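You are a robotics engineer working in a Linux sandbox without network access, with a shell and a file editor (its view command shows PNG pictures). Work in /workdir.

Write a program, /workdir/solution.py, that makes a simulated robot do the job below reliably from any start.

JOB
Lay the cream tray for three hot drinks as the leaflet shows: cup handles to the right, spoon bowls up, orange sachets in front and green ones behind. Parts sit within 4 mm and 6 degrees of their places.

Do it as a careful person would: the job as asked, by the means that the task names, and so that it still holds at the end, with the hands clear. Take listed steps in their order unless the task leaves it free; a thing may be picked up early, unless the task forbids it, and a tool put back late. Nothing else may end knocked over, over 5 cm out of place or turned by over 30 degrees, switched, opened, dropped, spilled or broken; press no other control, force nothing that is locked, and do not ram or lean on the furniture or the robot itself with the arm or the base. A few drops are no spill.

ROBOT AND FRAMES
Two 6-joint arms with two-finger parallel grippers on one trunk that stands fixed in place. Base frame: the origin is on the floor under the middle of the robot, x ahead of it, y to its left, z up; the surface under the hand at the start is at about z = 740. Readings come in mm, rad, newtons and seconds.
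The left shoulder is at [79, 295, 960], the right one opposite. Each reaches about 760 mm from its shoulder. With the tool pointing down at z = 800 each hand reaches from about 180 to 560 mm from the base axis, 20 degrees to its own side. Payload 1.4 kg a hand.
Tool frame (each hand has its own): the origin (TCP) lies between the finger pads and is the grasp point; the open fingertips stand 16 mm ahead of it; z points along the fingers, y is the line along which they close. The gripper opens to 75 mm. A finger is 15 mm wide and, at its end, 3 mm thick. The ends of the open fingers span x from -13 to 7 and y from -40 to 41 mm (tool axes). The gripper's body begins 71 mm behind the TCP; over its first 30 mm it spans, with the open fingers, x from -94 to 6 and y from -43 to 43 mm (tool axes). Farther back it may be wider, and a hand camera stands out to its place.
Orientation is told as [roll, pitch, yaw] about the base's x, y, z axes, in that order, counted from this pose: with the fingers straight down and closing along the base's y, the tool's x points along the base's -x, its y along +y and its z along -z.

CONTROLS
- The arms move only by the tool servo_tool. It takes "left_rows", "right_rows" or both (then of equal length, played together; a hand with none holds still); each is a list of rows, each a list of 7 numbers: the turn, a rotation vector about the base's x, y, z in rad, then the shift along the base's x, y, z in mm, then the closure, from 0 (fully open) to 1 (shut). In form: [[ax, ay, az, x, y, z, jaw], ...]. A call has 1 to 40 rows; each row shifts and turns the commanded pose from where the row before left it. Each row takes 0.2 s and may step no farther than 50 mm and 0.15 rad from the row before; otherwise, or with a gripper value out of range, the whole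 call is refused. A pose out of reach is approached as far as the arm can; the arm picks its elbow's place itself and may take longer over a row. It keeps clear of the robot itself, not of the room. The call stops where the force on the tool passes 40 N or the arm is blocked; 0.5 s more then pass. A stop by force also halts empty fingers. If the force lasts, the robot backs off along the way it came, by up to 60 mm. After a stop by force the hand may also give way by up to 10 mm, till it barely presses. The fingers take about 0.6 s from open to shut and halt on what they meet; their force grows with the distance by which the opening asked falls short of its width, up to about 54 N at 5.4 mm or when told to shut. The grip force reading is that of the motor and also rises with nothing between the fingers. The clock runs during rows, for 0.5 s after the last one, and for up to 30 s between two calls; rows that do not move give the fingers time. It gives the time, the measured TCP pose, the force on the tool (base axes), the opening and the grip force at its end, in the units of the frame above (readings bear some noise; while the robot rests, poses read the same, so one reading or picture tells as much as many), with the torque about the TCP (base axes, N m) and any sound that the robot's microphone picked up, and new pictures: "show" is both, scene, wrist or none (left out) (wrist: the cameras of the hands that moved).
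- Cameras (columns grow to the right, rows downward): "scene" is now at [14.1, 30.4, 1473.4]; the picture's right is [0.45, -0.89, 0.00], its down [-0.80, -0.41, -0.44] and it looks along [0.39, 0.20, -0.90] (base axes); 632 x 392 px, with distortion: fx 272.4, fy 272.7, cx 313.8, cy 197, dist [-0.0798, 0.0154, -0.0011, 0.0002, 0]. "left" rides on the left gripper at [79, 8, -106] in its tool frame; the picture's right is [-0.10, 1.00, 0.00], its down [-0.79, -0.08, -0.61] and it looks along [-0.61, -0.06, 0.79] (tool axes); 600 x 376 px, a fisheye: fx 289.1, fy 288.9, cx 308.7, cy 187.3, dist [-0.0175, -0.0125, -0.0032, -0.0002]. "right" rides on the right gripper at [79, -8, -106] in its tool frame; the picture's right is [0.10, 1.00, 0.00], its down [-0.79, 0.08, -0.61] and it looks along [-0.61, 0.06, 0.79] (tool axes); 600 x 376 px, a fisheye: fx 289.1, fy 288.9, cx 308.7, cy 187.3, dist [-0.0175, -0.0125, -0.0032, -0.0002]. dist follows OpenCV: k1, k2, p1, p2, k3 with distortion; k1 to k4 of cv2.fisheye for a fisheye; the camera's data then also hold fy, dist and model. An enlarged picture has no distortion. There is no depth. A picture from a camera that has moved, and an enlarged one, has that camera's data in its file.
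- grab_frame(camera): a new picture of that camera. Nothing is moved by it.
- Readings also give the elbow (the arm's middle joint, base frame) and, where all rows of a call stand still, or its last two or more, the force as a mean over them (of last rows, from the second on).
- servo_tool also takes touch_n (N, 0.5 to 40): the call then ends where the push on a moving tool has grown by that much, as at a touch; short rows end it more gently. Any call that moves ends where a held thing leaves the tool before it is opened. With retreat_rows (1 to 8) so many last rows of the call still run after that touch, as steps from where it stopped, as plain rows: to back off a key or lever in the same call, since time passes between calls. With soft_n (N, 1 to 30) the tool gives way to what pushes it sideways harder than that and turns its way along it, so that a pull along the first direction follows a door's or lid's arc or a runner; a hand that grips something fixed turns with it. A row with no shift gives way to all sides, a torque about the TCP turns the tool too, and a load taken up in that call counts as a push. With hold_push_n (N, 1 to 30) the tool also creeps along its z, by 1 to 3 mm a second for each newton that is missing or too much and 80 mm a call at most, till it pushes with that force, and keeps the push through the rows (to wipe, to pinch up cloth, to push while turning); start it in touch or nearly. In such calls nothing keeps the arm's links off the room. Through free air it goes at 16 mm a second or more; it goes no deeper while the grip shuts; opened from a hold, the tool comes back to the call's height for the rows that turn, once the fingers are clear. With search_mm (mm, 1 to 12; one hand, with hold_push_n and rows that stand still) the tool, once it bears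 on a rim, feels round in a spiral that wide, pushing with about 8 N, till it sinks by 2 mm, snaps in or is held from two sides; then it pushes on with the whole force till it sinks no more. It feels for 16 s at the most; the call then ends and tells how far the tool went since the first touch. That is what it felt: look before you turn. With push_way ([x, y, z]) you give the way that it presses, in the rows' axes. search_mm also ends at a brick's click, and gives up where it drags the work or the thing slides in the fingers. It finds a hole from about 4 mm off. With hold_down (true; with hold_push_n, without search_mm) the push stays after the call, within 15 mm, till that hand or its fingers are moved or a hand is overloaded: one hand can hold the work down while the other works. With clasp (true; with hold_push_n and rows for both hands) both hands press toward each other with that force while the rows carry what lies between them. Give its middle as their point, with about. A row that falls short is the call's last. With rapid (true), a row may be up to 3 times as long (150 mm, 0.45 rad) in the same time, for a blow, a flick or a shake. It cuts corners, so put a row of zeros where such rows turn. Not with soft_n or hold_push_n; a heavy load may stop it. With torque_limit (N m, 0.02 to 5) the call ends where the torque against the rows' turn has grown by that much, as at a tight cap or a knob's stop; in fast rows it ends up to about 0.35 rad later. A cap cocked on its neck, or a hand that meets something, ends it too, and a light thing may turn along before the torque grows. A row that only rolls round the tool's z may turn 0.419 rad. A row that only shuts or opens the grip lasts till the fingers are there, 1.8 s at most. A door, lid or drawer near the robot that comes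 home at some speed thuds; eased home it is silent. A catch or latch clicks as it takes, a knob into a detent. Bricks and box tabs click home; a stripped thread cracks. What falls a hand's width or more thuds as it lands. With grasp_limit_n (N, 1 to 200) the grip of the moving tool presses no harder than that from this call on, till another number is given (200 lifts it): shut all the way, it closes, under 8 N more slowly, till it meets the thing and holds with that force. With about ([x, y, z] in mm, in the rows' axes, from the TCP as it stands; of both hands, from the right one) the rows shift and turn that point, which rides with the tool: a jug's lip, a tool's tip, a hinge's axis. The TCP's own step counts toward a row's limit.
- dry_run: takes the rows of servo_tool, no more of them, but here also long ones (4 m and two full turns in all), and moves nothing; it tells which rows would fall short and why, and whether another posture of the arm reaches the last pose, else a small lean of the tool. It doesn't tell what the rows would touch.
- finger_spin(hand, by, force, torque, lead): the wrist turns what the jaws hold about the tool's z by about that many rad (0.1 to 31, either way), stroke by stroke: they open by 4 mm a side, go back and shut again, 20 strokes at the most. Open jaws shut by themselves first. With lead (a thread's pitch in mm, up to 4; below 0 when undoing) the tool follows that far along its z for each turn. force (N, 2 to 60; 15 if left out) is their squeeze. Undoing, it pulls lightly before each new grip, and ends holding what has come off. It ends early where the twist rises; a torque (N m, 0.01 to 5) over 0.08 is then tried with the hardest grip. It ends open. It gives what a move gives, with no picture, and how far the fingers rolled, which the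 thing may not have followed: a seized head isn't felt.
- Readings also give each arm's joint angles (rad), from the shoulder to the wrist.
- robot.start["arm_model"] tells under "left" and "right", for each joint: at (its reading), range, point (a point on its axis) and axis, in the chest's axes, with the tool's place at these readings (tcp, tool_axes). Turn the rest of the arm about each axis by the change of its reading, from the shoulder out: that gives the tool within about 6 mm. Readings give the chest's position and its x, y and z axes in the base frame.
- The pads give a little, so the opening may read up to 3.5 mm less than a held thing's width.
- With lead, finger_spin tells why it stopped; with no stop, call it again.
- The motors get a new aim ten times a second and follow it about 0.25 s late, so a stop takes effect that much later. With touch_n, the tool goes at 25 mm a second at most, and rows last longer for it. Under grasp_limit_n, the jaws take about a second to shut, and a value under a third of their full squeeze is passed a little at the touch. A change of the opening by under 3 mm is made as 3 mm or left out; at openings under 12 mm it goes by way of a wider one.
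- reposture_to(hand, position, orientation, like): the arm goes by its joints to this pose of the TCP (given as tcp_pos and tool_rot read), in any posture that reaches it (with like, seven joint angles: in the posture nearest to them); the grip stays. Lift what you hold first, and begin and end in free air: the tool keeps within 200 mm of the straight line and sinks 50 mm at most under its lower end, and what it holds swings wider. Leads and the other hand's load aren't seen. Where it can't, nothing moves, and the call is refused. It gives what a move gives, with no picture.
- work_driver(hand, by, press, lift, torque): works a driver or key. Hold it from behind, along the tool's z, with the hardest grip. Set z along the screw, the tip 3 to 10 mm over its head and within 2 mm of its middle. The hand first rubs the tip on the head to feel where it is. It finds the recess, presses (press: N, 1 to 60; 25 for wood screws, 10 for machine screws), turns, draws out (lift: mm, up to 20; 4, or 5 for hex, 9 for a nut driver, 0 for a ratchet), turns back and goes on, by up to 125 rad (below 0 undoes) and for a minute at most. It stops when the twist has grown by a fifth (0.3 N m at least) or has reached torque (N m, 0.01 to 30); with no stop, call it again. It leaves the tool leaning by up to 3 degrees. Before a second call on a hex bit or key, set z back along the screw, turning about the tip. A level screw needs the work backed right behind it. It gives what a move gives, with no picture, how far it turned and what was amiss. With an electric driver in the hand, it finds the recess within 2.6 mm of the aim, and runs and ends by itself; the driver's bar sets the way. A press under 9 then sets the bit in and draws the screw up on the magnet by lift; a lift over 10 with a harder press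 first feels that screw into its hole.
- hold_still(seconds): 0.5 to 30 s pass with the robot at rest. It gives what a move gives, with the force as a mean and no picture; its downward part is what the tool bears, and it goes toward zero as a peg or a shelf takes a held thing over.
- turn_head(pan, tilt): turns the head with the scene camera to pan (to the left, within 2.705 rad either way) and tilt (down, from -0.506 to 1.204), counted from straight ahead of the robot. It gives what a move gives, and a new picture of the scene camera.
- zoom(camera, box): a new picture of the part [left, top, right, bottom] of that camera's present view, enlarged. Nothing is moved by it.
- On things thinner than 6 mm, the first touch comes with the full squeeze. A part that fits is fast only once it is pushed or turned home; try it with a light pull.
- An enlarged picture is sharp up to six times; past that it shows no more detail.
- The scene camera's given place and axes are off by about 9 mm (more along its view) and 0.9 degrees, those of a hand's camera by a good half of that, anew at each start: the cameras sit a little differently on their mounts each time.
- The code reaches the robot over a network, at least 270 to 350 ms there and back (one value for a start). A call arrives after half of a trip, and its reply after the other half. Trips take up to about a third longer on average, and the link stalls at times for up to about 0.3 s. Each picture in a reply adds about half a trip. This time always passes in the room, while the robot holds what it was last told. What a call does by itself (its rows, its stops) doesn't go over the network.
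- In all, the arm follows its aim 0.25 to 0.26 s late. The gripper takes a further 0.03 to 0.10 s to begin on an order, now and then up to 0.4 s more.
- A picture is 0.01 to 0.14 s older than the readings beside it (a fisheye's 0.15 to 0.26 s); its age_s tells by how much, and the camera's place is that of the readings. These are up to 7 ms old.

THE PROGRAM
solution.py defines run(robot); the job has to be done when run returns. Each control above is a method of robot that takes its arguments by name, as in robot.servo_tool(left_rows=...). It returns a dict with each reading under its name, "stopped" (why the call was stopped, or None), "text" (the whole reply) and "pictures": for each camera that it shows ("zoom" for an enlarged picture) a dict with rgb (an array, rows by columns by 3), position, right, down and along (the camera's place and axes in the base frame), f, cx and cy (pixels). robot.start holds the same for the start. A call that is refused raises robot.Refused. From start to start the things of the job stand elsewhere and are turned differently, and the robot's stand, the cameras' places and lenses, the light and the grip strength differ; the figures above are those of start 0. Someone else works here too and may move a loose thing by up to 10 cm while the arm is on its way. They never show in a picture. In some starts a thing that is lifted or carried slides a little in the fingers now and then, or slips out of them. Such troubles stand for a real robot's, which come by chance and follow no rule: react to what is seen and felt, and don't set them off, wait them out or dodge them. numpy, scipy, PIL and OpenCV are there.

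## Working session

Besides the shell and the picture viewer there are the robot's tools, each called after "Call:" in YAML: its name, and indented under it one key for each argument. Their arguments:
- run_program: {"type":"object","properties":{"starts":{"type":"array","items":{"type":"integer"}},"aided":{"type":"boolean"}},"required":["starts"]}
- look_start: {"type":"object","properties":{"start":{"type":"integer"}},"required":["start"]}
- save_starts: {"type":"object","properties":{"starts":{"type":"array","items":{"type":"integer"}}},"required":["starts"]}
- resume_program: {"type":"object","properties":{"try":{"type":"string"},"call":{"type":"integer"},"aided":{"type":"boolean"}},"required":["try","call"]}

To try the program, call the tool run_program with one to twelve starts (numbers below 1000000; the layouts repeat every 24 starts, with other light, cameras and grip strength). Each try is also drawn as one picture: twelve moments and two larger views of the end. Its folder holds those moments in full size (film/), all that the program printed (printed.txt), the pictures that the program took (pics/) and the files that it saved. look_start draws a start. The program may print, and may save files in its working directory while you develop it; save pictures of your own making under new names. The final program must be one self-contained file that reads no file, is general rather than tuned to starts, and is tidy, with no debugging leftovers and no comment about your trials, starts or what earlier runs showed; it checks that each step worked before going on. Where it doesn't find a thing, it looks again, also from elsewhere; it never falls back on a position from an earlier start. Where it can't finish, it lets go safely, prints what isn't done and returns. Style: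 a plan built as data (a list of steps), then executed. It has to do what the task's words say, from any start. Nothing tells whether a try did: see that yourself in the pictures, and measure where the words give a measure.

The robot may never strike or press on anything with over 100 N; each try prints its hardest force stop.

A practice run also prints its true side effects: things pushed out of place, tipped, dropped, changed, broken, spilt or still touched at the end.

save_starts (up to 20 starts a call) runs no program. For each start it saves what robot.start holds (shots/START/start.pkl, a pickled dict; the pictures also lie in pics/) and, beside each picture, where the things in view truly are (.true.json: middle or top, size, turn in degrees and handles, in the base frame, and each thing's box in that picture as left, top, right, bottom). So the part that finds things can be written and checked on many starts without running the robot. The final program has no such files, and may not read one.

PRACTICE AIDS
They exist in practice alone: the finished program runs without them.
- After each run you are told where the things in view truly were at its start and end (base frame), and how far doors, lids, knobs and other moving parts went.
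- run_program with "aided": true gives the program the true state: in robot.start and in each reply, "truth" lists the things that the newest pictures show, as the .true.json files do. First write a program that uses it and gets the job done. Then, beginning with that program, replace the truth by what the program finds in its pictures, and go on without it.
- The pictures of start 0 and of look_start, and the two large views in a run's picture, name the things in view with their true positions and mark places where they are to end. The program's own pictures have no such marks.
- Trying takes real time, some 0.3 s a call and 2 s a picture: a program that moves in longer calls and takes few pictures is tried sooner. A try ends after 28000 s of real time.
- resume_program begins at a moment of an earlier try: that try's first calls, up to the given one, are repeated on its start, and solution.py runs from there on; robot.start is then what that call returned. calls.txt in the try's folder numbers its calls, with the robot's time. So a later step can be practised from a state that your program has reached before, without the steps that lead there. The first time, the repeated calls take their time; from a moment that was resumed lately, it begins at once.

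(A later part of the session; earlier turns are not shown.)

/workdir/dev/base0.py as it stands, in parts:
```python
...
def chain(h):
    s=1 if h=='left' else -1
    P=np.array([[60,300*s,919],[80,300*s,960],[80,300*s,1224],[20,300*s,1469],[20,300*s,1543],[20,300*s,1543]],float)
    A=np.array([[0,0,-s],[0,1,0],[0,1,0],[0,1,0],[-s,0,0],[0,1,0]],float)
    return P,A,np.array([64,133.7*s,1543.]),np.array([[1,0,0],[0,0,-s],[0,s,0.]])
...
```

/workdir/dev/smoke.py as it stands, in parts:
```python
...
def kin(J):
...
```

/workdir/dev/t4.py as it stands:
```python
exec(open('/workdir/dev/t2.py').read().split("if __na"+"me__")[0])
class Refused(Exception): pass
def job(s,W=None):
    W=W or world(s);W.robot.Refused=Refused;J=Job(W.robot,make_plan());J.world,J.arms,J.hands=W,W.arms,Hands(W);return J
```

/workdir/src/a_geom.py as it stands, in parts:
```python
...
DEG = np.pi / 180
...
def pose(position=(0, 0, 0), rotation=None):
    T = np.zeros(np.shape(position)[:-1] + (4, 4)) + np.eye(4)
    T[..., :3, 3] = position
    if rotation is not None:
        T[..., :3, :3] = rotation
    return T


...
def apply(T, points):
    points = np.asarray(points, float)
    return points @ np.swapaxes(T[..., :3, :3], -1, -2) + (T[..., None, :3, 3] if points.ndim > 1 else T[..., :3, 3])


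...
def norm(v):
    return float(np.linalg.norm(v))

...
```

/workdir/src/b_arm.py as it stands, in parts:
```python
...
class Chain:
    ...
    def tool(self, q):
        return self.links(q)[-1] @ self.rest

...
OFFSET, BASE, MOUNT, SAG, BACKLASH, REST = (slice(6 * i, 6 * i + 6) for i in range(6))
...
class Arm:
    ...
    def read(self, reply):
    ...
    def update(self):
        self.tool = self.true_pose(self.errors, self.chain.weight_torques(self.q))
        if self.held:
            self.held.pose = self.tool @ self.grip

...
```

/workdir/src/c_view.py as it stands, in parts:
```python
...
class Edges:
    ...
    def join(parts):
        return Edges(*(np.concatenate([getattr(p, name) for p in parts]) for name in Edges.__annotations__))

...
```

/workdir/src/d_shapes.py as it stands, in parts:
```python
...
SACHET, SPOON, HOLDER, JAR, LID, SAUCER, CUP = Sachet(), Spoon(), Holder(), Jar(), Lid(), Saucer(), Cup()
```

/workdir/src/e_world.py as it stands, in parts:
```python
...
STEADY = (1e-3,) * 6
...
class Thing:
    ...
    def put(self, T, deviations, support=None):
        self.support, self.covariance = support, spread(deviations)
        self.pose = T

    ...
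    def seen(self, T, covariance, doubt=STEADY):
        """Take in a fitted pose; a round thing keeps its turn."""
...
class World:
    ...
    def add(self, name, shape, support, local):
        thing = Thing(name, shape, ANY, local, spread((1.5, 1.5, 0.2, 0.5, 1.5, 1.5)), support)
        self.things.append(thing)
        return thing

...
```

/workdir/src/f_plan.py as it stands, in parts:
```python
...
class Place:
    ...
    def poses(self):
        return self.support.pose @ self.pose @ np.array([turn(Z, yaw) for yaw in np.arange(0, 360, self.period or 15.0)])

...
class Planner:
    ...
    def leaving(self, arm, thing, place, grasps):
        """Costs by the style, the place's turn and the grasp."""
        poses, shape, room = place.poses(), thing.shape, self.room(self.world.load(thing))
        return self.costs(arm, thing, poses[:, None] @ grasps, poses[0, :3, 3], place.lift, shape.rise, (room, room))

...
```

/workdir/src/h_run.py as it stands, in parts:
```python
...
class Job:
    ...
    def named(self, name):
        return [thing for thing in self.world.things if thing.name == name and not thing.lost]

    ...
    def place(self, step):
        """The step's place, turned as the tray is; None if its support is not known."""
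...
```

```bash
cd /workdir; cat > dev/s2.py <<'EOF'
import sys,glob,numpy as np
w=lambda a,p=360:(a+p/2)%p-p/2
rows=[]
for r in sorted(glob.glob('/workdir/runs/'+sys.argv[1])):
    H=None;seen=set()
    for l in open(r+'/log.txt'):
        if l.startswith('measure') and 'TRUE' in l:
            m=np.array(l.split('mine')[1].split()[:5],float);t=np.array(l.split('TRUE')[1].split(),float)
            if 'holder' in l: H=t;Hm=m;continue
            if 'spoon' not in l or H is None or np.linalg.norm(t[:2]-m[:2])>8: continue
            for k,az in enumerate((0,-120,120)):
                a=np.radians(az+w(H[3],120));c=H[:2]+19*np.array([np.cos(a),np.sin(a)])
                d=t[:2]-c
                if np.linalg.norm(d)<12:
                    y=np.radians(t[3]);loc=np.array([[np.cos(y),np.sin(y)],[-np.sin(y),np.cos(y)]])@d
                    key=(k,*np.round(loc/0.5),round(t[4]))
                    if key in seen: continue
                    seen.add(key);rows.append((k,*loc,np.linalg.norm(d),t[4],t[2],*(H[:2]-[72.3,148.7])))
R=np.array(rows);np.set_printoptions(precision=1,suppress=True,linewidth=200)
for t in range(8):
    s=R[np.round(R[:,4])==t]
    if len(s): print(t,len(s),'off',np.sort(s[:,3]),'\n   x',s[:,1],'\n   z',s[:,5].mean())
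print('holder',R[:,6:].mean(0),R[:,6:].std(0),np.linalg.norm(R[:,6:],axis=1).max())
EOF
python3 dev/s2.py '030_*'; grep -n -A22 'route spoon' runs/030_start85/log.txt | sed -n 1,75p | cut -c1-210
```

```text
0 64 off [0.  0.2 0.4 0.4 0.4 0.4 0.5 0.7 0.7 0.7 0.7 0.7 0.7 0.7 0.7 0.7 0.7 0.7 0.7 0.7 0.8 0.8 1.  1.  1.  1.  1.1 1.1 1.1 1.1 1.1 1.1 1.1 1.1 1.2 1.3 1.3 1.4 1.4 1.4 1.4 1.4 1.4 1.4 1.4 1.6 1.6 1.6 1.7
 1.7 1.7 1.9 1.9 2.  2.  2.  2.  2.1 2.2 2.2 2.2 2.2 2.5 3.1] 
   x [ 1.1  1.   0.2  1.   2.   2.   0.9  2.  -0.   1.   0.   1.  -0.2  1.1  0.4  2.   0.9  0.4  2.  -0.7  1.6  2.1  1.6  0.3  1.   1.2  1.   2.  -0.6  2.  -0.6  0.2 -0.1  0.2  1.  -0.1  1.   1.2 -0.6
  1.1  2.1  0.7 -0.1  0.7  1.6  1.2  0.7  1.7 -0.2  0.3  0.2  0.2  1.   1.  -0.5  1.1  1.1  1.8  3.   1.2  2.4 -0.2  1.   1.6] 
   z 69.0
1 6 off [0.1 1.2 1.4 1.4 1.9 2.2] 
   x [ 1.  -2.1  1.  -0.1  1.6  0.7] 
   z 69.0
2 25 off [1.  1.  1.1 1.3 1.4 1.4 1.5 1.5 1.5 1.6 2.  2.1 2.1 2.1 2.1 2.2 2.2 2.2 2.6 2.8 3.  3.  3.  3.1 3.4] 
   x [ 3.   1.2  1.1 -1.   3.2  0.3  1.   1.5  0.9  0.4 -2.  -1.  -2.   2.  -1.5  1.2  3.  -1.1  0.4  3.1  1.3 -1.9  2.9 -1.  -2. ] 
   z 69.0
3 28 off [1.  1.4 1.6 1.6 1.6 1.7 1.9 1.9 2.  2.  2.  2.  2.  2.  2.2 2.2 2.2 2.3 2.5 2.8 2.8 3.  3.  3.1 3.1 3.5 3.8 4.3] 
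   x [ 2.1  0.8  0.6  3.8  1.   3.   3.1 -1.   1.8 -1.9 -0.3  0.6 -3.  -2.  -2.   1.1  1.4  3.1  0.8 -1.   0.9 -1.6 -1.  -2.   3.5  4.3 -1.9  1.8] 
   z 69.0
4 23 off [1.2 1.6 2.  2.  2.  2.  2.  2.  2.  2.  2.  2.1 2.3 2.4 2.5 2.5 2.6 3.4 3.8 4.  4.1 4.9 5. ] 
   x [-2.5 -2.  -1.9 -2.4 -2.5  3.4 -2.  -1.6 -2.   4.   5.   3.8 -2.  -2.  -1.  -2.   4.9 -2.  -2.   4.  -2.  -2.3 -2. ] 
   z 69.0
5 16 off [2.  2.  2.  2.  2.1 3.  3.  3.2 3.2 3.7 4.  4.1 4.1 4.5 4.9 5.3] 
   x [-3.2  4.1  3.7 -2.  -3.   4.5  4.9 -2.  -2.  -2.  -3.   4.1  5.2 -2.  -3.1  4. ] 
   z 69.0
6 5 off [2.  2.  3.  3.1 3.2] 
   x [-3.  -3.  -3.  -1.9 -2. ] 
   z 69.0
holder [-0.8  0.6] [1.1 1. ] 3.313608305156176
43:route spoon 23.2 right True True
44-L019 c104 cam[1.3 0.8 -1.6 0.3 0.2 0.2] sspo 0.81/79 [-0.6 0.0 -0.0 0.1 0.4 0.1] ssta 0.97/106 [-0.1 -0.1 -0.0 -0.0 0.0 -0.1] tray 0.80/8
45-L020 c106 cam[0.1 -0.3 -0.1 -0.0 0.0 -0.0] sspo 0.85/39 [-0.1 0.0 -0.0 0.1 -0.1 -1.2] ssta 0.98/53 [0.0 0.3 0.2 0.0 -0.0 -0.0] tray 0.30/4
46-  approach [-2.7  2.2  1.3  0.3  0.1 -1.1]
47-L021 c114 cam[-0.1 -0.2 -0.3 0.0 -0.0 -0.0] sspo 0.79/34 [-0.1 0.1 0.0 -0.2 0.1 0.1] ssta 1.00/46 [0.1 0.0 -0.0 -0.0 0.0 -0.1] tray 0.80/8
48-  at [-0.3  0.2  1.6  0.4  0.1 -0.7] [-0.2  0.1 -0.5]
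49-  width 2.9
50-L022! c123 cam[-0.2 0.0 0.1 0.1 0.1 -0.1] sspo 0.72/25 [-0.7 0.0 0.9 -0.1 2.5 0.4] tray 0.94/141
51-  meeting 19.06
52-L023 c126 cam[-0.5 -0.5 0.2 -0.1 0.1 -0.0] sspo 0.89/64 [0.2 -0.1 -0.3 0.2 -0.5 0.8] tray 0.97/1022
53-L024 c129 cam[0.3 -0.4 0.7 -0.0 0.1 -0.0] sspo 0.98/59 [-0.2 -0.0 -0.1 -0.0 0.1 0.0] tray 0.95/848
54-L025 c132 cam[0.3 0.1 -0.0 0.1 0.1 0.1] sspo 0.92/59 [-0.0 0.0 0.0 -0.0 0.0 -0.0] tray 0.95/823
55-  approach [-0.9 -0.5  3.6 -0.3 -0.5 -0.2]
56-L026 c139 cam[0.1 -0.1 -0.1 0.0 0.0 0.0] sspo 0.89/18 [-0.0 0.0 0.1 -0.1 0.4 -0.2] tray 0.96/499
57-  at [-0.8 -0.2 -0.4 -0.4 -0.1 -0.8] [ 0.9 -0.9  0.1]
58-  width 4.4
59-  released 24.0
60-L027 c152 cam[0.3 0.2 -0.2 0.0 0.0 0.1] sspo 0.96/46 [0.9 0.1 -0.1 -0.2 0.0 -0.3] tray 0.95/845
61-  put cost 10.44 [ inf  inf 10.4]
62-L028 c156 cam[-0.6 0.4 -0.7 0.2 0.1 0.0] hhol 0.74/355 [0.3 0.2 -0.1 0.0 -0.0 -0.6] sspo 0.87/46 [-0.4 0.1 -0.1 -0.0 0.2 0.6] tray 0.94/616
63-  lower 82.0 [ 3.8 -4.3  1.6 -0.7  0.0 -0.5] [-1.5  0.0 -0.4] mine 71.9 147.8 40.5 0.8 0.0 TRUE 71.0 148.0 40.0 1.0 0.0
64-L029 c162 cam[-0.3 -0.2 -0.4 0.0 0.0 -0.0] sspo 0.84/44 [-0.3 0.1 0.2 0.1 0.4 0.3] tray 0.96/628
65-  lower 59.8 [-0.1  2.4  0.5  1.0  0.4 -0.0] [-1.7 -0.5 -0.8] mine 72.0 147.8 40.5 0.7 0.0 TRUE 71.0 148.0 40.0 1.0 0.0
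--
76:route spoon 8.0 left True False
77-L033 c198 cam[0.2 -0.6 -0.2 -0.0 -0.0 -0.0] sspo 0.90/50 [0.1 -0.0 -0.0 -0.0 0.0 0.3] hhol 0.75/370 [-0.1 0.1 0.1 0.0 0.0 0.2] tray 0.97/502
78-L034 c200 cam[-0.1 -0.3 -0.0 0.0 0.0 -0.0] sspo 0.95/22 [0.1 -0.0 -0.0 0.1 0.2 1.3] hhol 0.70/199 [-0.0 0.0 0.1 0.0 0.0 0.6] tray 0.96/161
79-  approach [ 1.1 -3.0  1.3 -0.3  0.3  2.0]
80-L035 c207 cam[-0.4 1.1 -0.0 0.0 0.0 0.0] sspo 0.74/23 [0.1 0.0 0.0 -0.1 -0.0 0.5] hhol 0.65/190 [0.1 -0.2 0.0 0.0 0.0 -0.4] tray 0.92/160
81-  at [-0.2 -0.2  0.5  0.1  1.0  1.7] [-1.4  0.1  0.3]
82-  width 4.6
83-L036 c218 cam[0.3 -0.6 -0.1 -0.1 -0.0 -0.0] sspo 0.86/28 [-0.2 0.0 -0.2 -0.3 0.7 0.2] tray 0.96/165
84-  put cost 5.12 [inf inf 5.1]
85-L037 c221 cam[-0.1 -0.3 -0.1 -0.0 0.0 -0.0] hhol 0.76/384 [-0.0 -0.0 -0.1 -0.0 -0.0 -0.6] sspo 0.88/65 [-0.2 0.0 -0.3 -0.3 -0.1 0.0] tray 0.95/476
86-  lower 82.0 [ 2.8 -1.0  4.0 -0.7 -0.8 -0.3] [ 2.1  0.6 -0.1] mine 71.1 149.0 40.3 2.1 0.0 TRUE 70.0 149.0 40.0 1.0 0.0
87-L038 c227 cam[0.0 0.8 0.0 0.1 -0.0 0.0] sspo 0.83/53 [-0.5 0.1 0.1 -0.2 0.2 0.0] tray 0.96/495
88-  lower 59.8 [-0.2 -0.5  0.1  0.5  0.4 -0.7] [-2.0  0.0 -0.4] mine 71.1 148.9 40.3 1.6 0.0 TRUE 70.0 149.0 40.0 1.0 0.0
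89-  at rim [ 0.5 -0.3 -0.6  0.5  0.4 -0.7]
90-L039! c243 cam[-0.4 -0.5 -0.3 -0.0 0.0 -0.0] sspo 0.70/8 [-0.0 0.1 0.0 -0.1 -0.1 0.0] tray 0.87/167
91-  lower 0 [-0.1  0.6 -1.1  0.8  1.0 -1.4] [-1.6  0.6 -0.7] mine 70.6 149.2 40.6 1.0 0.0 TRUE 69.0 149.0 41.0 1.0 1.0
92-  lead -1.96
93-  released 4.0
94-L040 c253 cam[-1.1 -0.1 -0.3 0.0 0.0 -0.0] sspo 0.76/42 [-0.3 -0.1 -0.0 -0.1 -3.0 -0.6] tray 0.93/503
95-placed spoon 3.5/3.1 mine 86.3 149.5 68.4 0.6 3.0 TRUE 86.0 149.0 69.0 1.0 5.0
96-measure L041 holder 0.82/174 #1 0.80 mine 70.5 148.9 40.5 1.4 0.0 TRUE 70.0 149.0 40.0 1.0 0.0
97-measure L041 spoon 0.86/29 #0 0.86 mine 85.2 148.9 68.3 -0.7 3.8 TRUE 86.0 149.0 69.0 1.0 5.0
98-doubts gcup 0.57/129
--
100:route spoon 8.8 left True False
101-L042 c260 cam[-0.1 0.4 -0.2 0.0 0.0 0.0] sspo 0.87/55 [0.1 -0.0 -0.0 -0.0 0.1 -1.7] hhol 0.80/368 [0.1 -0.0 0.1 -0.0 -0.0 -0.3] tray 0.94/776
102-L043 c262 cam[-0.1 0.1 -0.0 0.0 0.0 -0.0] sspo 0.72/29 [0.0 -0.0 0.0 -0.0 -0.2 1.1] hhol 0.76/195 [0.1 -0.0 0.1 -0.0 -0.0 0.1] tray 0.91/431
103-  approach [-3.3  2.7 -0.8 -0.2  0.7  1.1]
104-L044 c269 cam[-0.5 -0.1 -0.0 0.0 0.0 -0.0] sspo 0.91/32 [0.1 -0.0 -0.0 -0.0 0.1 0.1] hhol 0.70/188 [0.2 0.2 0.0 -0.0 0.0 0.2] tray 0.89/360
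105-  at [ 0.0 -0.7  0.4 -0.1  0.6  2.4] [-3.9 -0.4 -1.6]
106-  width 4.6
107-L045 c280 cam[0.3 -0.2 -0.0 -0.1 0.0 0.0] sspo 0.93/46 [0.2 -0.2 -0.1 -0.4 1.3 -0.0] tray 0.95/401
108-  put cost 6.94 [inf inf 6.9]
109-L046 c283 cam[0.1 -0.3 -0.0 0.0 0.0 -0.0] hhol 0.78/385 [-0.2 0.0 -0.1 -0.0 -0.0 -0.5] sspo 0.86/78 [-0.2 -0.1 -0.1 -0.2 -0.4 -0.9] tray 0.96/708
110-  lower 82.0 [ 2.6  1.2  2.4  1.4 -1.0 -0.5] [3.3 0.0 0.1] mine 70.4 148.8 40.7 0.2 0.0 TRUE 70.0 149.0 40.0 0.0 0.0
111-L047 c289 cam[-0.1 0.6 -0.0 0.1 0.0 0.0] sspo 0.86/64 [0.1 -0.2 -0.1 -0.2 1.1 -0.3] tray 0.97/711
112-  lower 59.8 [-0.6 -2.8  0.1 -1.2  0.8 -0.3] [0.5 0.0 0.6] mine 70.4 148.7 40.8 -0.2 0.0 TRUE 70.0 149.0 40.0 0.0 0.0
113-  at rim [ 0.6  0.4  0.8 -1.2  0.8  0.1]
114-L048 c309 cam[0.4 0.7 -0.5 0.1 -0.0 0.0] sspo 0.76/17 [-0.1 -0.2 -0.2 0.2 0.0 -0.5] tray 0.93/352
115-  lower 0 [ 0.1 -1.1 -0.2 -1.6  1.7  0.6] [ 4.2 -0.2  1.1] mine 70.5 148.5 40.9 0.2 0.0 TRUE 70.0 148.0 40.0 0.0 0.0
116-  released 16.0
117-L049! c317 cam[-1.9 -0.3 -0.3 0.1 0.1 -0.1] sspo 0.87/55 [0.2 -0.1 -0.2 0.1 -3.9 -5.4] tray 0.92/766
118-placed spoon 4.0/7.2 mine 85.6 148.5 68.3 -6.9 3.9 TRUE 86.0 148.0 69.0 -1.0 6.0
119-measure L050 holder 0.77/177 #0 0.77 mine 70.3 148.4 40.7 -0.1 0.0 TRUE 70.0 149.0 40.0 0.0 0.0
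120-measure L050 spoon 0.97/29 #0 0.97 mine 85.2 148.3 68.3 -6.2 4.0 TRUE 86.0 148.0 69.0 -1.0 6.0
121-doubts gcup 0.61/129
122-===== spoon 4 call 321 clock 590.6 cpu 50
123:route spoon 11.4 left True False
124-L051 c324 cam[0.1 -0.4 -0.3 -0.0 -0.1 -0.0] sspo 0.88/50 [0.1 -0.0 -0.0 -0.0 0.1 -0.1] hhol 0.73/373 [0.3 -0.0 -0.0 -0.0 -0.0 -0.0] tray 0.98/493
125-L052 c326 cam[-0.1 0.8 -0.0 0.0 0.0 -0.0] sspo 0.81/21 [0.1 -0.0 -0.0 0.1 0.1 1.3] hhol 0.67/199 [-0.0 -0.4 -0.1 -0.0 0.0 0.7] tray 0.97/157
126-  approach [-3.8 -1.3 -1.4 -0.2  0.7  2.0]
```

```bash
cd /workdir; cat dev/t19.py; cat dev/t2.py | head -60; cat dev/smoke.py; cat dev/all.sh; cat dev/build.sh
```

```text
exec(open('/workdir/dev/smoke.py').read().split("if __na"+"me__")[0])
def desc(g): return f"h{apply(g,15.5*Z)[2]:.0f}{'x' if abs(g[0,1])>.9 else 'y'}{np.degrees(np.arctan2(g[1,2]+g[0,2],-g[2,2])):+.0f}{'^' if g[2,0]>.01 else 'v' if g[2,0]<-.01 else '-'}"
for s in map(int,sys.argv[1:]):
    J=job(s%24);kin(J);P=J.hands.planner;W=J.world;L,R=J.arms
    for st in J.plan[:7]:
        t=[t for t in J.named(st.name) if t.support is not W.tray][0];t.put(J.place(st).poses()[0],STEADY,W.tray)
    G=SPOON.grasps;spoons=J.named('spoon');B=pairings(R,L,SPOON)
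    for st in J.plan[7:10]:
      l=P.leaving(L,spoons[0],J.place(st),G).min((0,1));out=[]
      for n,sp in enumerate(spoons):
        F=P.taking(R,sp,G).min((0,1));T=F+(B+l).min(1);res=[]
        for k in np.argsort(T)[:8]:
            c,j,_=P.meeting(R,G[k],L,sp,l);res.append((F[k]+c+4,f"#{n} {desc(G[k])} {F[k]:.0f} b{B[k,j]:.0f} m{c-B[k,j]-l[j]:.0f} {desc(G[j])} {l[j]:.0f}"))
        out.append("%.0f:%s"%min(res))
      print(s,*out,sep=' | ')
exec(open('/workdir/dev/lib.py').read())
def world(s):
    F=FakeScene(s);W=World(F,[Arm(F,'left'),Arm(F,'right')]);things,cam=pickle.load(open(f'/workdir/dev/cache/w{s}.pkl','rb'))
    W.scene=View(F.L['scene'],cam);SH={type(x).__name__:x for x in (TRAY,BOX,FULL_BOX,STAND,LEAFLET,SACHET,SPOON,HOLDER,JAR,LID,SAUCER,CUP)}
    for n,sh,c,T in things: t=Thing(n,SH[sh],c);t.put(T,(.8,.8,.5,.5,.5,1));W.things.append(t)
    W.tray=W.things[0];W.balance(W.scene);tr=F.truth[0];W.TT=W.tray.pose@inverse(upright(*tr['centre'][:2],749,tr['yaw']+90))
    if os.environ.get('TRUE'):
        M=inverse(W.TT)
        for t in W.things: t.pose=M@t.pose
    for t in W.things:
        if t.shape.flat: t.put(t.pose,(.8,.8,.2,.5,.5,1),get(W,'box' if t.shape is SACHET else 'stand'))
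    return W
def load(path,s=0):
    D=pickle.load(open(glob.glob(f'/workdir/runs/{path}')[0],'rb'));F=FakeScene(s);W=World(F,[Arm(F,'left'),Arm(F,'right')]);W.scene=View(F.L['scene'],D['scene'])
    SH={type(x).__name__:x for x in (TRAY,BOX,FULL_BOX,STAND,LEAFLET,SACHET,SPOON,HOLDER,JAR,LID,SAUCER,CUP)}
    W.things=[Thing(n,SH[sh],c,T,C) for n,sh,c,T,C in D['things']];W.tray=W.things[0]
    for t,k in sorted(zip(W.things,D.get('supports',[])),key=lambda e:e[1] or 0):
        if k is not None: T=t.pose;t.support=W.things[k];t.pose=T
    W.whites={None:D['whites'][None]}
    for a,(e,C,q) in zip(W.arms,D['arms']): a.errors,a.covariance,a.q=e,C,q;a.reading=a.chain.tool(q);a.update()
    return W
def get(W,n): return [t for t in W.things if n in t.name][0]
def true_pose(W,n,sh):
    x=[x for x in W.robot.truth if n in x['name']][0];return W.TT@upright(*x['centre'],x['yaw']+(90 if sh is HOLDER else 0))@shift(*-sh.middle-(12*X if sh is CUP else 0))
if __name__=='__main__':
    ims=[]
    W=world(4);t=get(W,'box');v=W.close_up(t);ims.append(draw(W,v,[t],1.4,crop=(t.middle,250)));ims.append(draw(W,v,[x for x in W.things if 'sachet' in x.name],1.4,crop=(t.middle,250)))
    t=get(W,'stand');v=W.close_up(t);ims.append(draw(W,v,[t]+[x for x in W.things if 'spoon' in x.name],1.5,crop=(t.middle+[0,0,30],250)))
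    W=world(11);t=get(W,'red saucer');t.pose=true_pose(W,'red saucer',SAUCER);v=W.close_up(t);ims.append(draw(W,v,[t],1.7,crop=(t.middle,250)))
    t=get(W,'holder');t.pose=true_pose(W,'holder',HOLDER);v=W.close_up(t);ims.append(draw(W,v,[t],2,crop=(t.middle,250)))
    W=world(17);t=get(W,'holder');v=W.close_up(t);ims.append(draw(W,v,[t],2,crop=(t.middle,250)))
    grid(ims,3)
exec(open('/workdir/dev/t4.py').read())
import traceback
def kin(J):
    F=J.world.robot;F.cmd={a.name:a.reading.copy() for a in J.arms};F.state=dict(F.start);F.hold=5;F.calls=0;F.rows=0;F.worst=[9,0]
    def servo_tool(left_rows=None,right_rows=None,**k):
        F.calls+=1
        for a,rows in zip(J.arms,(left_rows,right_rows)):
            if not rows: continue
            assert len(rows)<=40;F.rows+=len(rows)
            for r in rows:
                assert norm(r[3:6])<=50 and norm(r[:3])<=.15 and 0<=r[6]<=1,r
                F.cmd[a.name]=nudged(F.cmd[a.name],[*r[3:6],*np.array(r[:3])/DEG])
                q=a.chain.joints(F.cmd[a.name])
                F.worst=[min(F.worst[0],q[2]),max(F.worst[1],q[3])]
                if norm(difference(a.chain.tool(q),F.cmd[a.name]))>.5 or (q<RANGES[:,0]-.01).any() or (q>RANGES[:,1]+.01).any(): print('OUT OF REACH',a.name,q)
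            T=F.cmd[a.name];n=a.name;F.state[n+'_tcp_pos']=T[:3,3];F.state[n+'_tool_rot']=Rotation.from_matrix((T@DOWN)[:3,:3]).as_euler('xyz')
            F.state[n+'_joint angles']=np.insert(q,2,0);F.state[n+'_grip_width']=(F.hold if 'grasp_limit_n' in k else F.state[n+'_grip_width']) if r[6]==1 else 75*(1-r[6])
        return dict(F.state,stopped=None)
    F.servo_tool=servo_tool;J.world.look=lambda *a,**k:[];J.world.zoom=lambda *a:None;take=J.hands.take
    def take2(arm,thing,*a): F.hold=thing.shape.width;return take(arm,thing,*a)
    J.hands.take=take2;J.review=lambda *a,**k:None;J.survey=lambda:None;J.world.measure=lambda *a:None
    for a in J.arms: a.swing([PARKED[a.name]])
if __name__=='__main__':
  for s in map(int,sys.argv[1:]):
    J=job(s%24)
    if s>=24:
        rng=np.random.default_rng(s)
        for a in J.arms:
            e=a.errors;e[OFFSET]=rng.normal(size=6)*[.4,.25,.4,2.2,1.6,1.9]
            if s//24<3: e[3]=(-4.5,4.5)[s//24-1]
            e[6:9]=(a.chain.tool(a.q)-a.chain.tool(a.q+DEG*e[OFFSET]))[:3,3]+rng.normal(size=3)*[2,2,1];e[10]=-.35;a.update()
    kin(J);t0=time.time();out=[]
    def note(*a):
        if os.environ.get('V'): print(*a)
        if a[0]=='  released' and a[1]<4: out.append('rel')
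        if a[0].startswith('TROUBLE'): out.append(f'<{a[1]!r} @{[f.name for f in traceback.extract_tb(a[1].__traceback__)]}>')
        if a[0]=='route' and (a[2]>(20 if a[5] or not a[4] else 9) or not a[4] and a[1]=='spoon'): out.append(f'{a[1][0]}{a[1].split()[-1][:3]}{a[2]:.0f}{a[3][0]}{"" if a[4] else ">"}{"H"*a[5]}')
    if os.environ.get('W'): J.plan=[st for st in J.plan if any(w in st.name for w in os.environ['W'].split(','))]
    try: J.work()
    except Trouble as e: out.append(f'STOP {e}')
    print(s,s%24,J.world.tray.pose[:2,3].round().astype(int),J.world.robot.calls,np.array(J.world.robot.worst),*out,flush=True)
#!/bin/bash
# all.sh script first
cd /workdir; f=${2:-0}; (TRUE=1 python3 dev/$1 $(seq $f $((f+11))) > /tmp/a.txt 2>&1 &  TRUE=1 python3 dev/$1 $(seq $((f+12)) $((f+23))) > /tmp/b.txt 2>&1; wait); cat /tmp/a.txt /tmp/b.txt | cut -c1-260
#!/bin/bash
# build.sh runfile 'python prelude'
cd /workdir; (cat src/*.py dev/tail.py; echo "$2"; cat dev/$1) > solution.py; python3 -m py_compile solution.py && python3 -m pyflakes solution.py 2>/dev/null | grep -v redefinition | head
```

```bash
cd /workdir; cat > dev/t20.py <<'EOF'
exec(open('/workdir/dev/smoke.py').read().split("if __na"+"me__")[0])
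def desc(g): return f"h{apply(g,15.5*Z)[2]:.0f}{'x' if abs(g[0,1])>.9 else 'y'}{np.degrees(np.arctan2(g[1,2]+g[0,2],-g[2,2])):+.0f}{'^' if g[2,0]>.01 else 'v' if g[2,0]<-.01 else '-'}"
for s in map(int,sys.argv[1:]):
    J=job(s%24)
    if s>=24:
        rng=np.random.default_rng(s)
        for a in J.arms:
            e=a.errors;e[OFFSET]=rng.normal(size=6)*[.4,.25,.4,2.2,1.6,1.9]
            if s//24<3: e[3]=(-4.5,4.5)[s//24-1]
            e[6:9]=(a.chain.tool(a.q)-a.chain.tool(a.q+DEG*e[OFFSET]))[:3,3]+rng.normal(size=3)*[2,2,1];e[10]=-.35;a.update()
    kin(J);P=J.hands.planner;W=J.world;L,R=J.arms
    for st in J.plan[:7]:
        t=[t for t in J.named(st.name) if t.support is not W.tray][0];t.put(J.place(st).poses()[0],STEADY,W.tray)
    G=SPOON.grasps;spoons=J.named('spoon');out=[]
    for st,sp in zip(J.plan[7:10],spoons):
      o=[]
      for b in (0,1.2,2.5):
        SPOON.leans=[([0,22,50,82],[b,3+1.2*b,7+1.2*b,11+1.5*b])]
        l=P.leaving(L,sp,J.place(st),G)[0,0];k=l.argmin();o.append(f"{l[k]:.0f}"+(":"+desc(G[k]) if b==0 else ""))
      out.append(" ".join(o));sp.put(J.place(st).poses()[0],STEADY,J.place(st).support)
    print(s,W.tray.pose[:2,3].round(),*out,sep=' | ')
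EOF
dev/all.sh t20.py 0; dev/all.sh t20.py 24;  dev/all.sh t20.py 48
```

```text
0 | [420. 270.] | 0:h98x+0- 0 0 | 1:h99x+30v 0 0 | 1:h98x-20v 1 0
1 | [466. 186.] | 1:h98x+10^ 0 0 | 1:h99x+30v 0 0 | 1:h98x-20v 1 0
2 | [420. 220.] | 0:h98x+0- 0 0 | 1:h99x+30v 0 0 | 1:h98x-20v 1 0
3 | [420. 220.] | 0:h98x+0- 0 0 | 1:h99x+30v 0 0 | 1:h98x-20v 1 0
4 | [470. 170.] | 5:h98x+0- 1 0 | 1:h99x+30v 0 0 | 1:h98x-20v 1 0
5 | [416. 235.] | 0:h98x+0- 0 0 | 1:h99x+30v 0 0 | 1:h98x-20v 1 0
6 | [420. 170.] | 0:h98x+0- 0 0 | 1:h99x+30v 0 0 | 1:h98x-20v 1 0
7 | [416. 301.] | 0:h98x+10v 0 0 | 1:h99x+30v 0 0 | 1:h98x-20v 1 0
8 | [412. 152.] | 0:h98x+0- 0 0 | 1:h99x+30v 0 0 | 1:h98x-20v 1 0
9 | [420. 220.] | 0:h98x+0- 0 0 | 1:h99x+30v 0 0 | 1:h98x-20v 1 0
10 | [470. 170.] | 5:h98x+0- 1 0 | 1:h99x+30v 0 0 | 1:h98x-20v 1 0
11 | [420. 170.] | 0:h98x+0- 0 0 | 1:h99x+30v 0 0 | 1:h98x-20v 1 0
12 | [470. 170.] | 5:h98x+0- 1 0 | 1:h99x+30v 0 0 | 1:h98x-20v 1 0
13 | [470. 120.] | 4:h98x-10^ 1 0 | 1:h99x+30v 0 0 | 1:h98x-20v 1 0
14 | [470. 141.] | 6:h98x+0- 1 0 | 1:h99x+30v 0 0 | 1:h98x-20v 1 0
15 | [420. 270.] | 0:h98x+0- 0 0 | 1:h99x+30v 0 0 | 1:h98x-20v 1 0
16 | [418. 208.] | 0:h98x+0- 0 0 | 1:h99x+30v 0 0 | 1:h98x-20v 1 0
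17 | [420. 270.] | 0:h98x+0- 0 0 | 1:h99x+30v 0 0 | 1:h98x-20v 1 0
18 | [420. 120.] | 0:h98x+0- 0 0 | 1:h99x+30v 0 0 | 1:h98x-20v 1 0
19 | [468. 241.] | 1:h98x+20^ 0 0 | 1:h99x+30v 0 0 | 1:h98x-20v 1 0
20 | [420. 170.] | 0:h98x+0- 0 0 | 1:h99x+30v 0 0 | 1:h98x-20v 1 0
21 | [420. 270.] | 0:h98x+0- 0 0 | 1:h99x+30v 0 0 | 1:h98x-20v 1 0
22 | [470. 133.] | 5:h98x+0- 1 0 | 1:h99x+30v 0 0 | 1:h98x-20v 1 0
23 | [470. 220.] | 1:h98x+20^ 1 0 | 1:h99x+30v 0 0 | 1:h98x-20v 1 0
24 | [420. 270.] | 0:h98x+10v 0 0 | 1:h99x+30v 0 0 | 1:h98x-20v 1 0
25 | [466. 186.] | 1:h98x+10^ 0 0 | 1:h99x+30v 0 0 | 1:h98x-20v 1 0
26 | [420. 220.] | 0:h98x+0- 0 0 | 1:h99x+30v 0 0 | 1:h98x-20v 1 0
27 | [420. 220.] | 0:h98x+0- 0 0 | 1:h99x+30v 0 0 | 1:h98x-20v 1 0
28 | [470. 170.] | 2:h98x+10^ 1 0 | 1:h99x+30v 0 0 | 1:h98x-20v 1 0
29 | [416. 235.] | 0:h98x+0- 0 0 | 1:h99x+30v 0 0 | 1:h98x-20v 1 0
30 | [420. 170.] | 0:h98x+0- 0 0 | 1:h99x+30v 0 0 | 1:h98x-20v 1 0
31 | [416. 301.] | 0:h98x+10v 0 0 | 1:h99x+30v 0 0 | 1:h98x-20v 1 0
32 | [412. 152.] | 0:h98x+0- 0 0 | 1:h99x+30v 0 0 | 1:h98x-20v 1 0
33 | [420. 220.] | 0:h98x+0- 0 0 | 1:h99x+30v 0 0 | 1:h98x-20v 1 0
34 | [470. 170.] | 2:h98x+10^ 1 0 | 1:h99x+30v 0 0 | 1:h98x-20v 1 0
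35 | [420. 170.] | 0:h98x+0- 0 0 | 1:h99x+30v 0 0 | 1:h98x-20v 1 0
36 | [470. 170.] | 1:h98x+10^ 0 0 | 1:h99x+30v 0 0 | 1:h98x-20v 1 0
37 | [470. 120.] | inf:h106x-90^ 2 0 | 1:h99x+30v 0 0 | 1:h98x-20v 1 0
38 | [470. 141.] | inf:h106x-90^ 2 1 | 1:h99x+30v 0 0 | 1:h98x-20v 1 0
39 | [420. 270.] | 0:h98x+10v 0 0 | 1:h99x+30v 0 0 | 1:h98x-20v 1 0
40 | [418. 208.] | 0:h98x+0- 0 0 | 1:h99x+30v 0 0 | 1:h98x-20v 1 0
41 | [420. 270.] | 0:h98x+10v 0 0 | 1:h99x+30v 0 0 | 1:h98x-20v 1 0
42 | [420. 120.] | 0:h98x+0- 0 0 | 1:h99x+30v 0 0 | 1:h98x-20v 1 0
43 | [468. 241.] | 2:h99x+30^ 1 0 | 1:h99x+30v 0 0 | 1:h98x-20v 1 0
44 | [420. 170.] | 0:h98x+0- 0 0 | 1:h99x+30v 0 0 | 1:h98x-20v 1 0
45 | [420. 270.] | 0:h98x+10v 0 0 | 1:h99x+30v 0 0 | 1:h98x-20v 1 0
46 | [470. 133.] | 14:h98x+0- 1 0 | 1:h99x+30v 0 0 | 1:h98x-20v 1 0
47 | [470. 220.] | 2:h98x+20^ 1 0 | 1:h99x+30v 0 0 | 1:h98x-20v 1 0
48 | [420. 270.] | 0:h98x+0- 0 0 | 1:h99x+30v 0 0 | 1:h98x-20v 1 0
49 | [466. 186.] | 6:h98x+0- 1 0 | 1:h99x+30v 0 0 | 1:h98x-20v 1 0
50 | [420. 220.] | 0:h98x+0- 0 0 | 1:h99x+30v 0 0 | 1:h98x-20v 1 0
51 | [420. 220.] | 0:h98x+0- 0 0 | 1:h99x+30v 0 0 | 1:h98x-20v 1 0
52 | [470. 170.] | 9:h98x-10v 1 0 | 1:h99x+30v 0 0 | 1:h98x-20v 1 0
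53 | [416. 235.] | 0:h98x+0- 0 0 | 1:h99x+30v 0 0 | 1:h98x-20v 1 0
54 | [420. 170.] | 0:h98x+0- 0 0 | 1:h99x+30v 0 0 | 1:h98x-20v 1 0
55 | [416. 301.] | 0:h98x+10v 0 0 | 1:h99x+30v 0 0 | 1:h98x-20v 1 0
56 | [412. 152.] | 0:h98x+0- 0 0 | 1:h99x+30v 0 0 | 1:h98x-20v 1 0
57 | [420. 220.] | 0:h98x+0- 0 0 | 1:h99x+30v 0 0 | 1:h98x-20v 1 0
58 | [470. 170.] | inf:h106x-90^ 2 0 | 1:h99x+30v 0 0 | 1:h98x-20v 1 0
59 | [420. 170.] | 0:h98x+0- 0 0 | 1:h99x+30v 0 0 | 1:h98x-20v 1 0
60 | [470. 170.] | inf:h106x-90^ 5 1 | 1:h99x+30v 0 0 | 1:h98x-20v 1 0
61 | [470. 120.] | inf:h106x-90^ 6 1 | 1:h99x+30v 0 0 | 1:h98x-20v 1 0
62 | [470. 141.] | inf:h106x-90^ 3 1 | 1:h99x+30v 0 0 | 1:h98x-20v 1 0
63 | [420. 270.] | 0:h98x+0- 0 0 | 1:h99x+30v 0 0 | 1:h98x-20v 1 0
64 | [418. 208.] | 0:h98x+0- 0 0 | 1:h99x+30v 0 0 | 1:h98x-20v 1 0
65 | [420. 270.] | 0:h98x+0- 0 0 | 1:h99x+30v 0 0 | 1:h98x-20v 1 0
66 | [420. 120.] | 0:h98x+0- 0 0 | 1:h99x+30v 0 0 | 1:h98x-20v 1 0
67 | [468. 241.] | 1:h98x+10^ 0 0 | 1:h99x+30v 0 0 | 1:h98x-20v 1 0
68 | [420. 170.] | 0:h98x+0- 0 0 | 1:h99x+30v 0 0 | 1:h98x-20v 1 0
69 | [420. 270.] | 0:h98x+0- 0 0 | 1:h99x+30v 0 0 | 1:h98x-20v 1 0
70 | [470. 133.] | 1:h98x-10^ 0 0 | 1:h99x+30v 0 0 | 1:h98x-20v 1 0
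71 | [470. 220.] | 2:h98x+20^ 1 0 | 1:h99x+30v 0 0 | 1:h98x-20v 1 0
```

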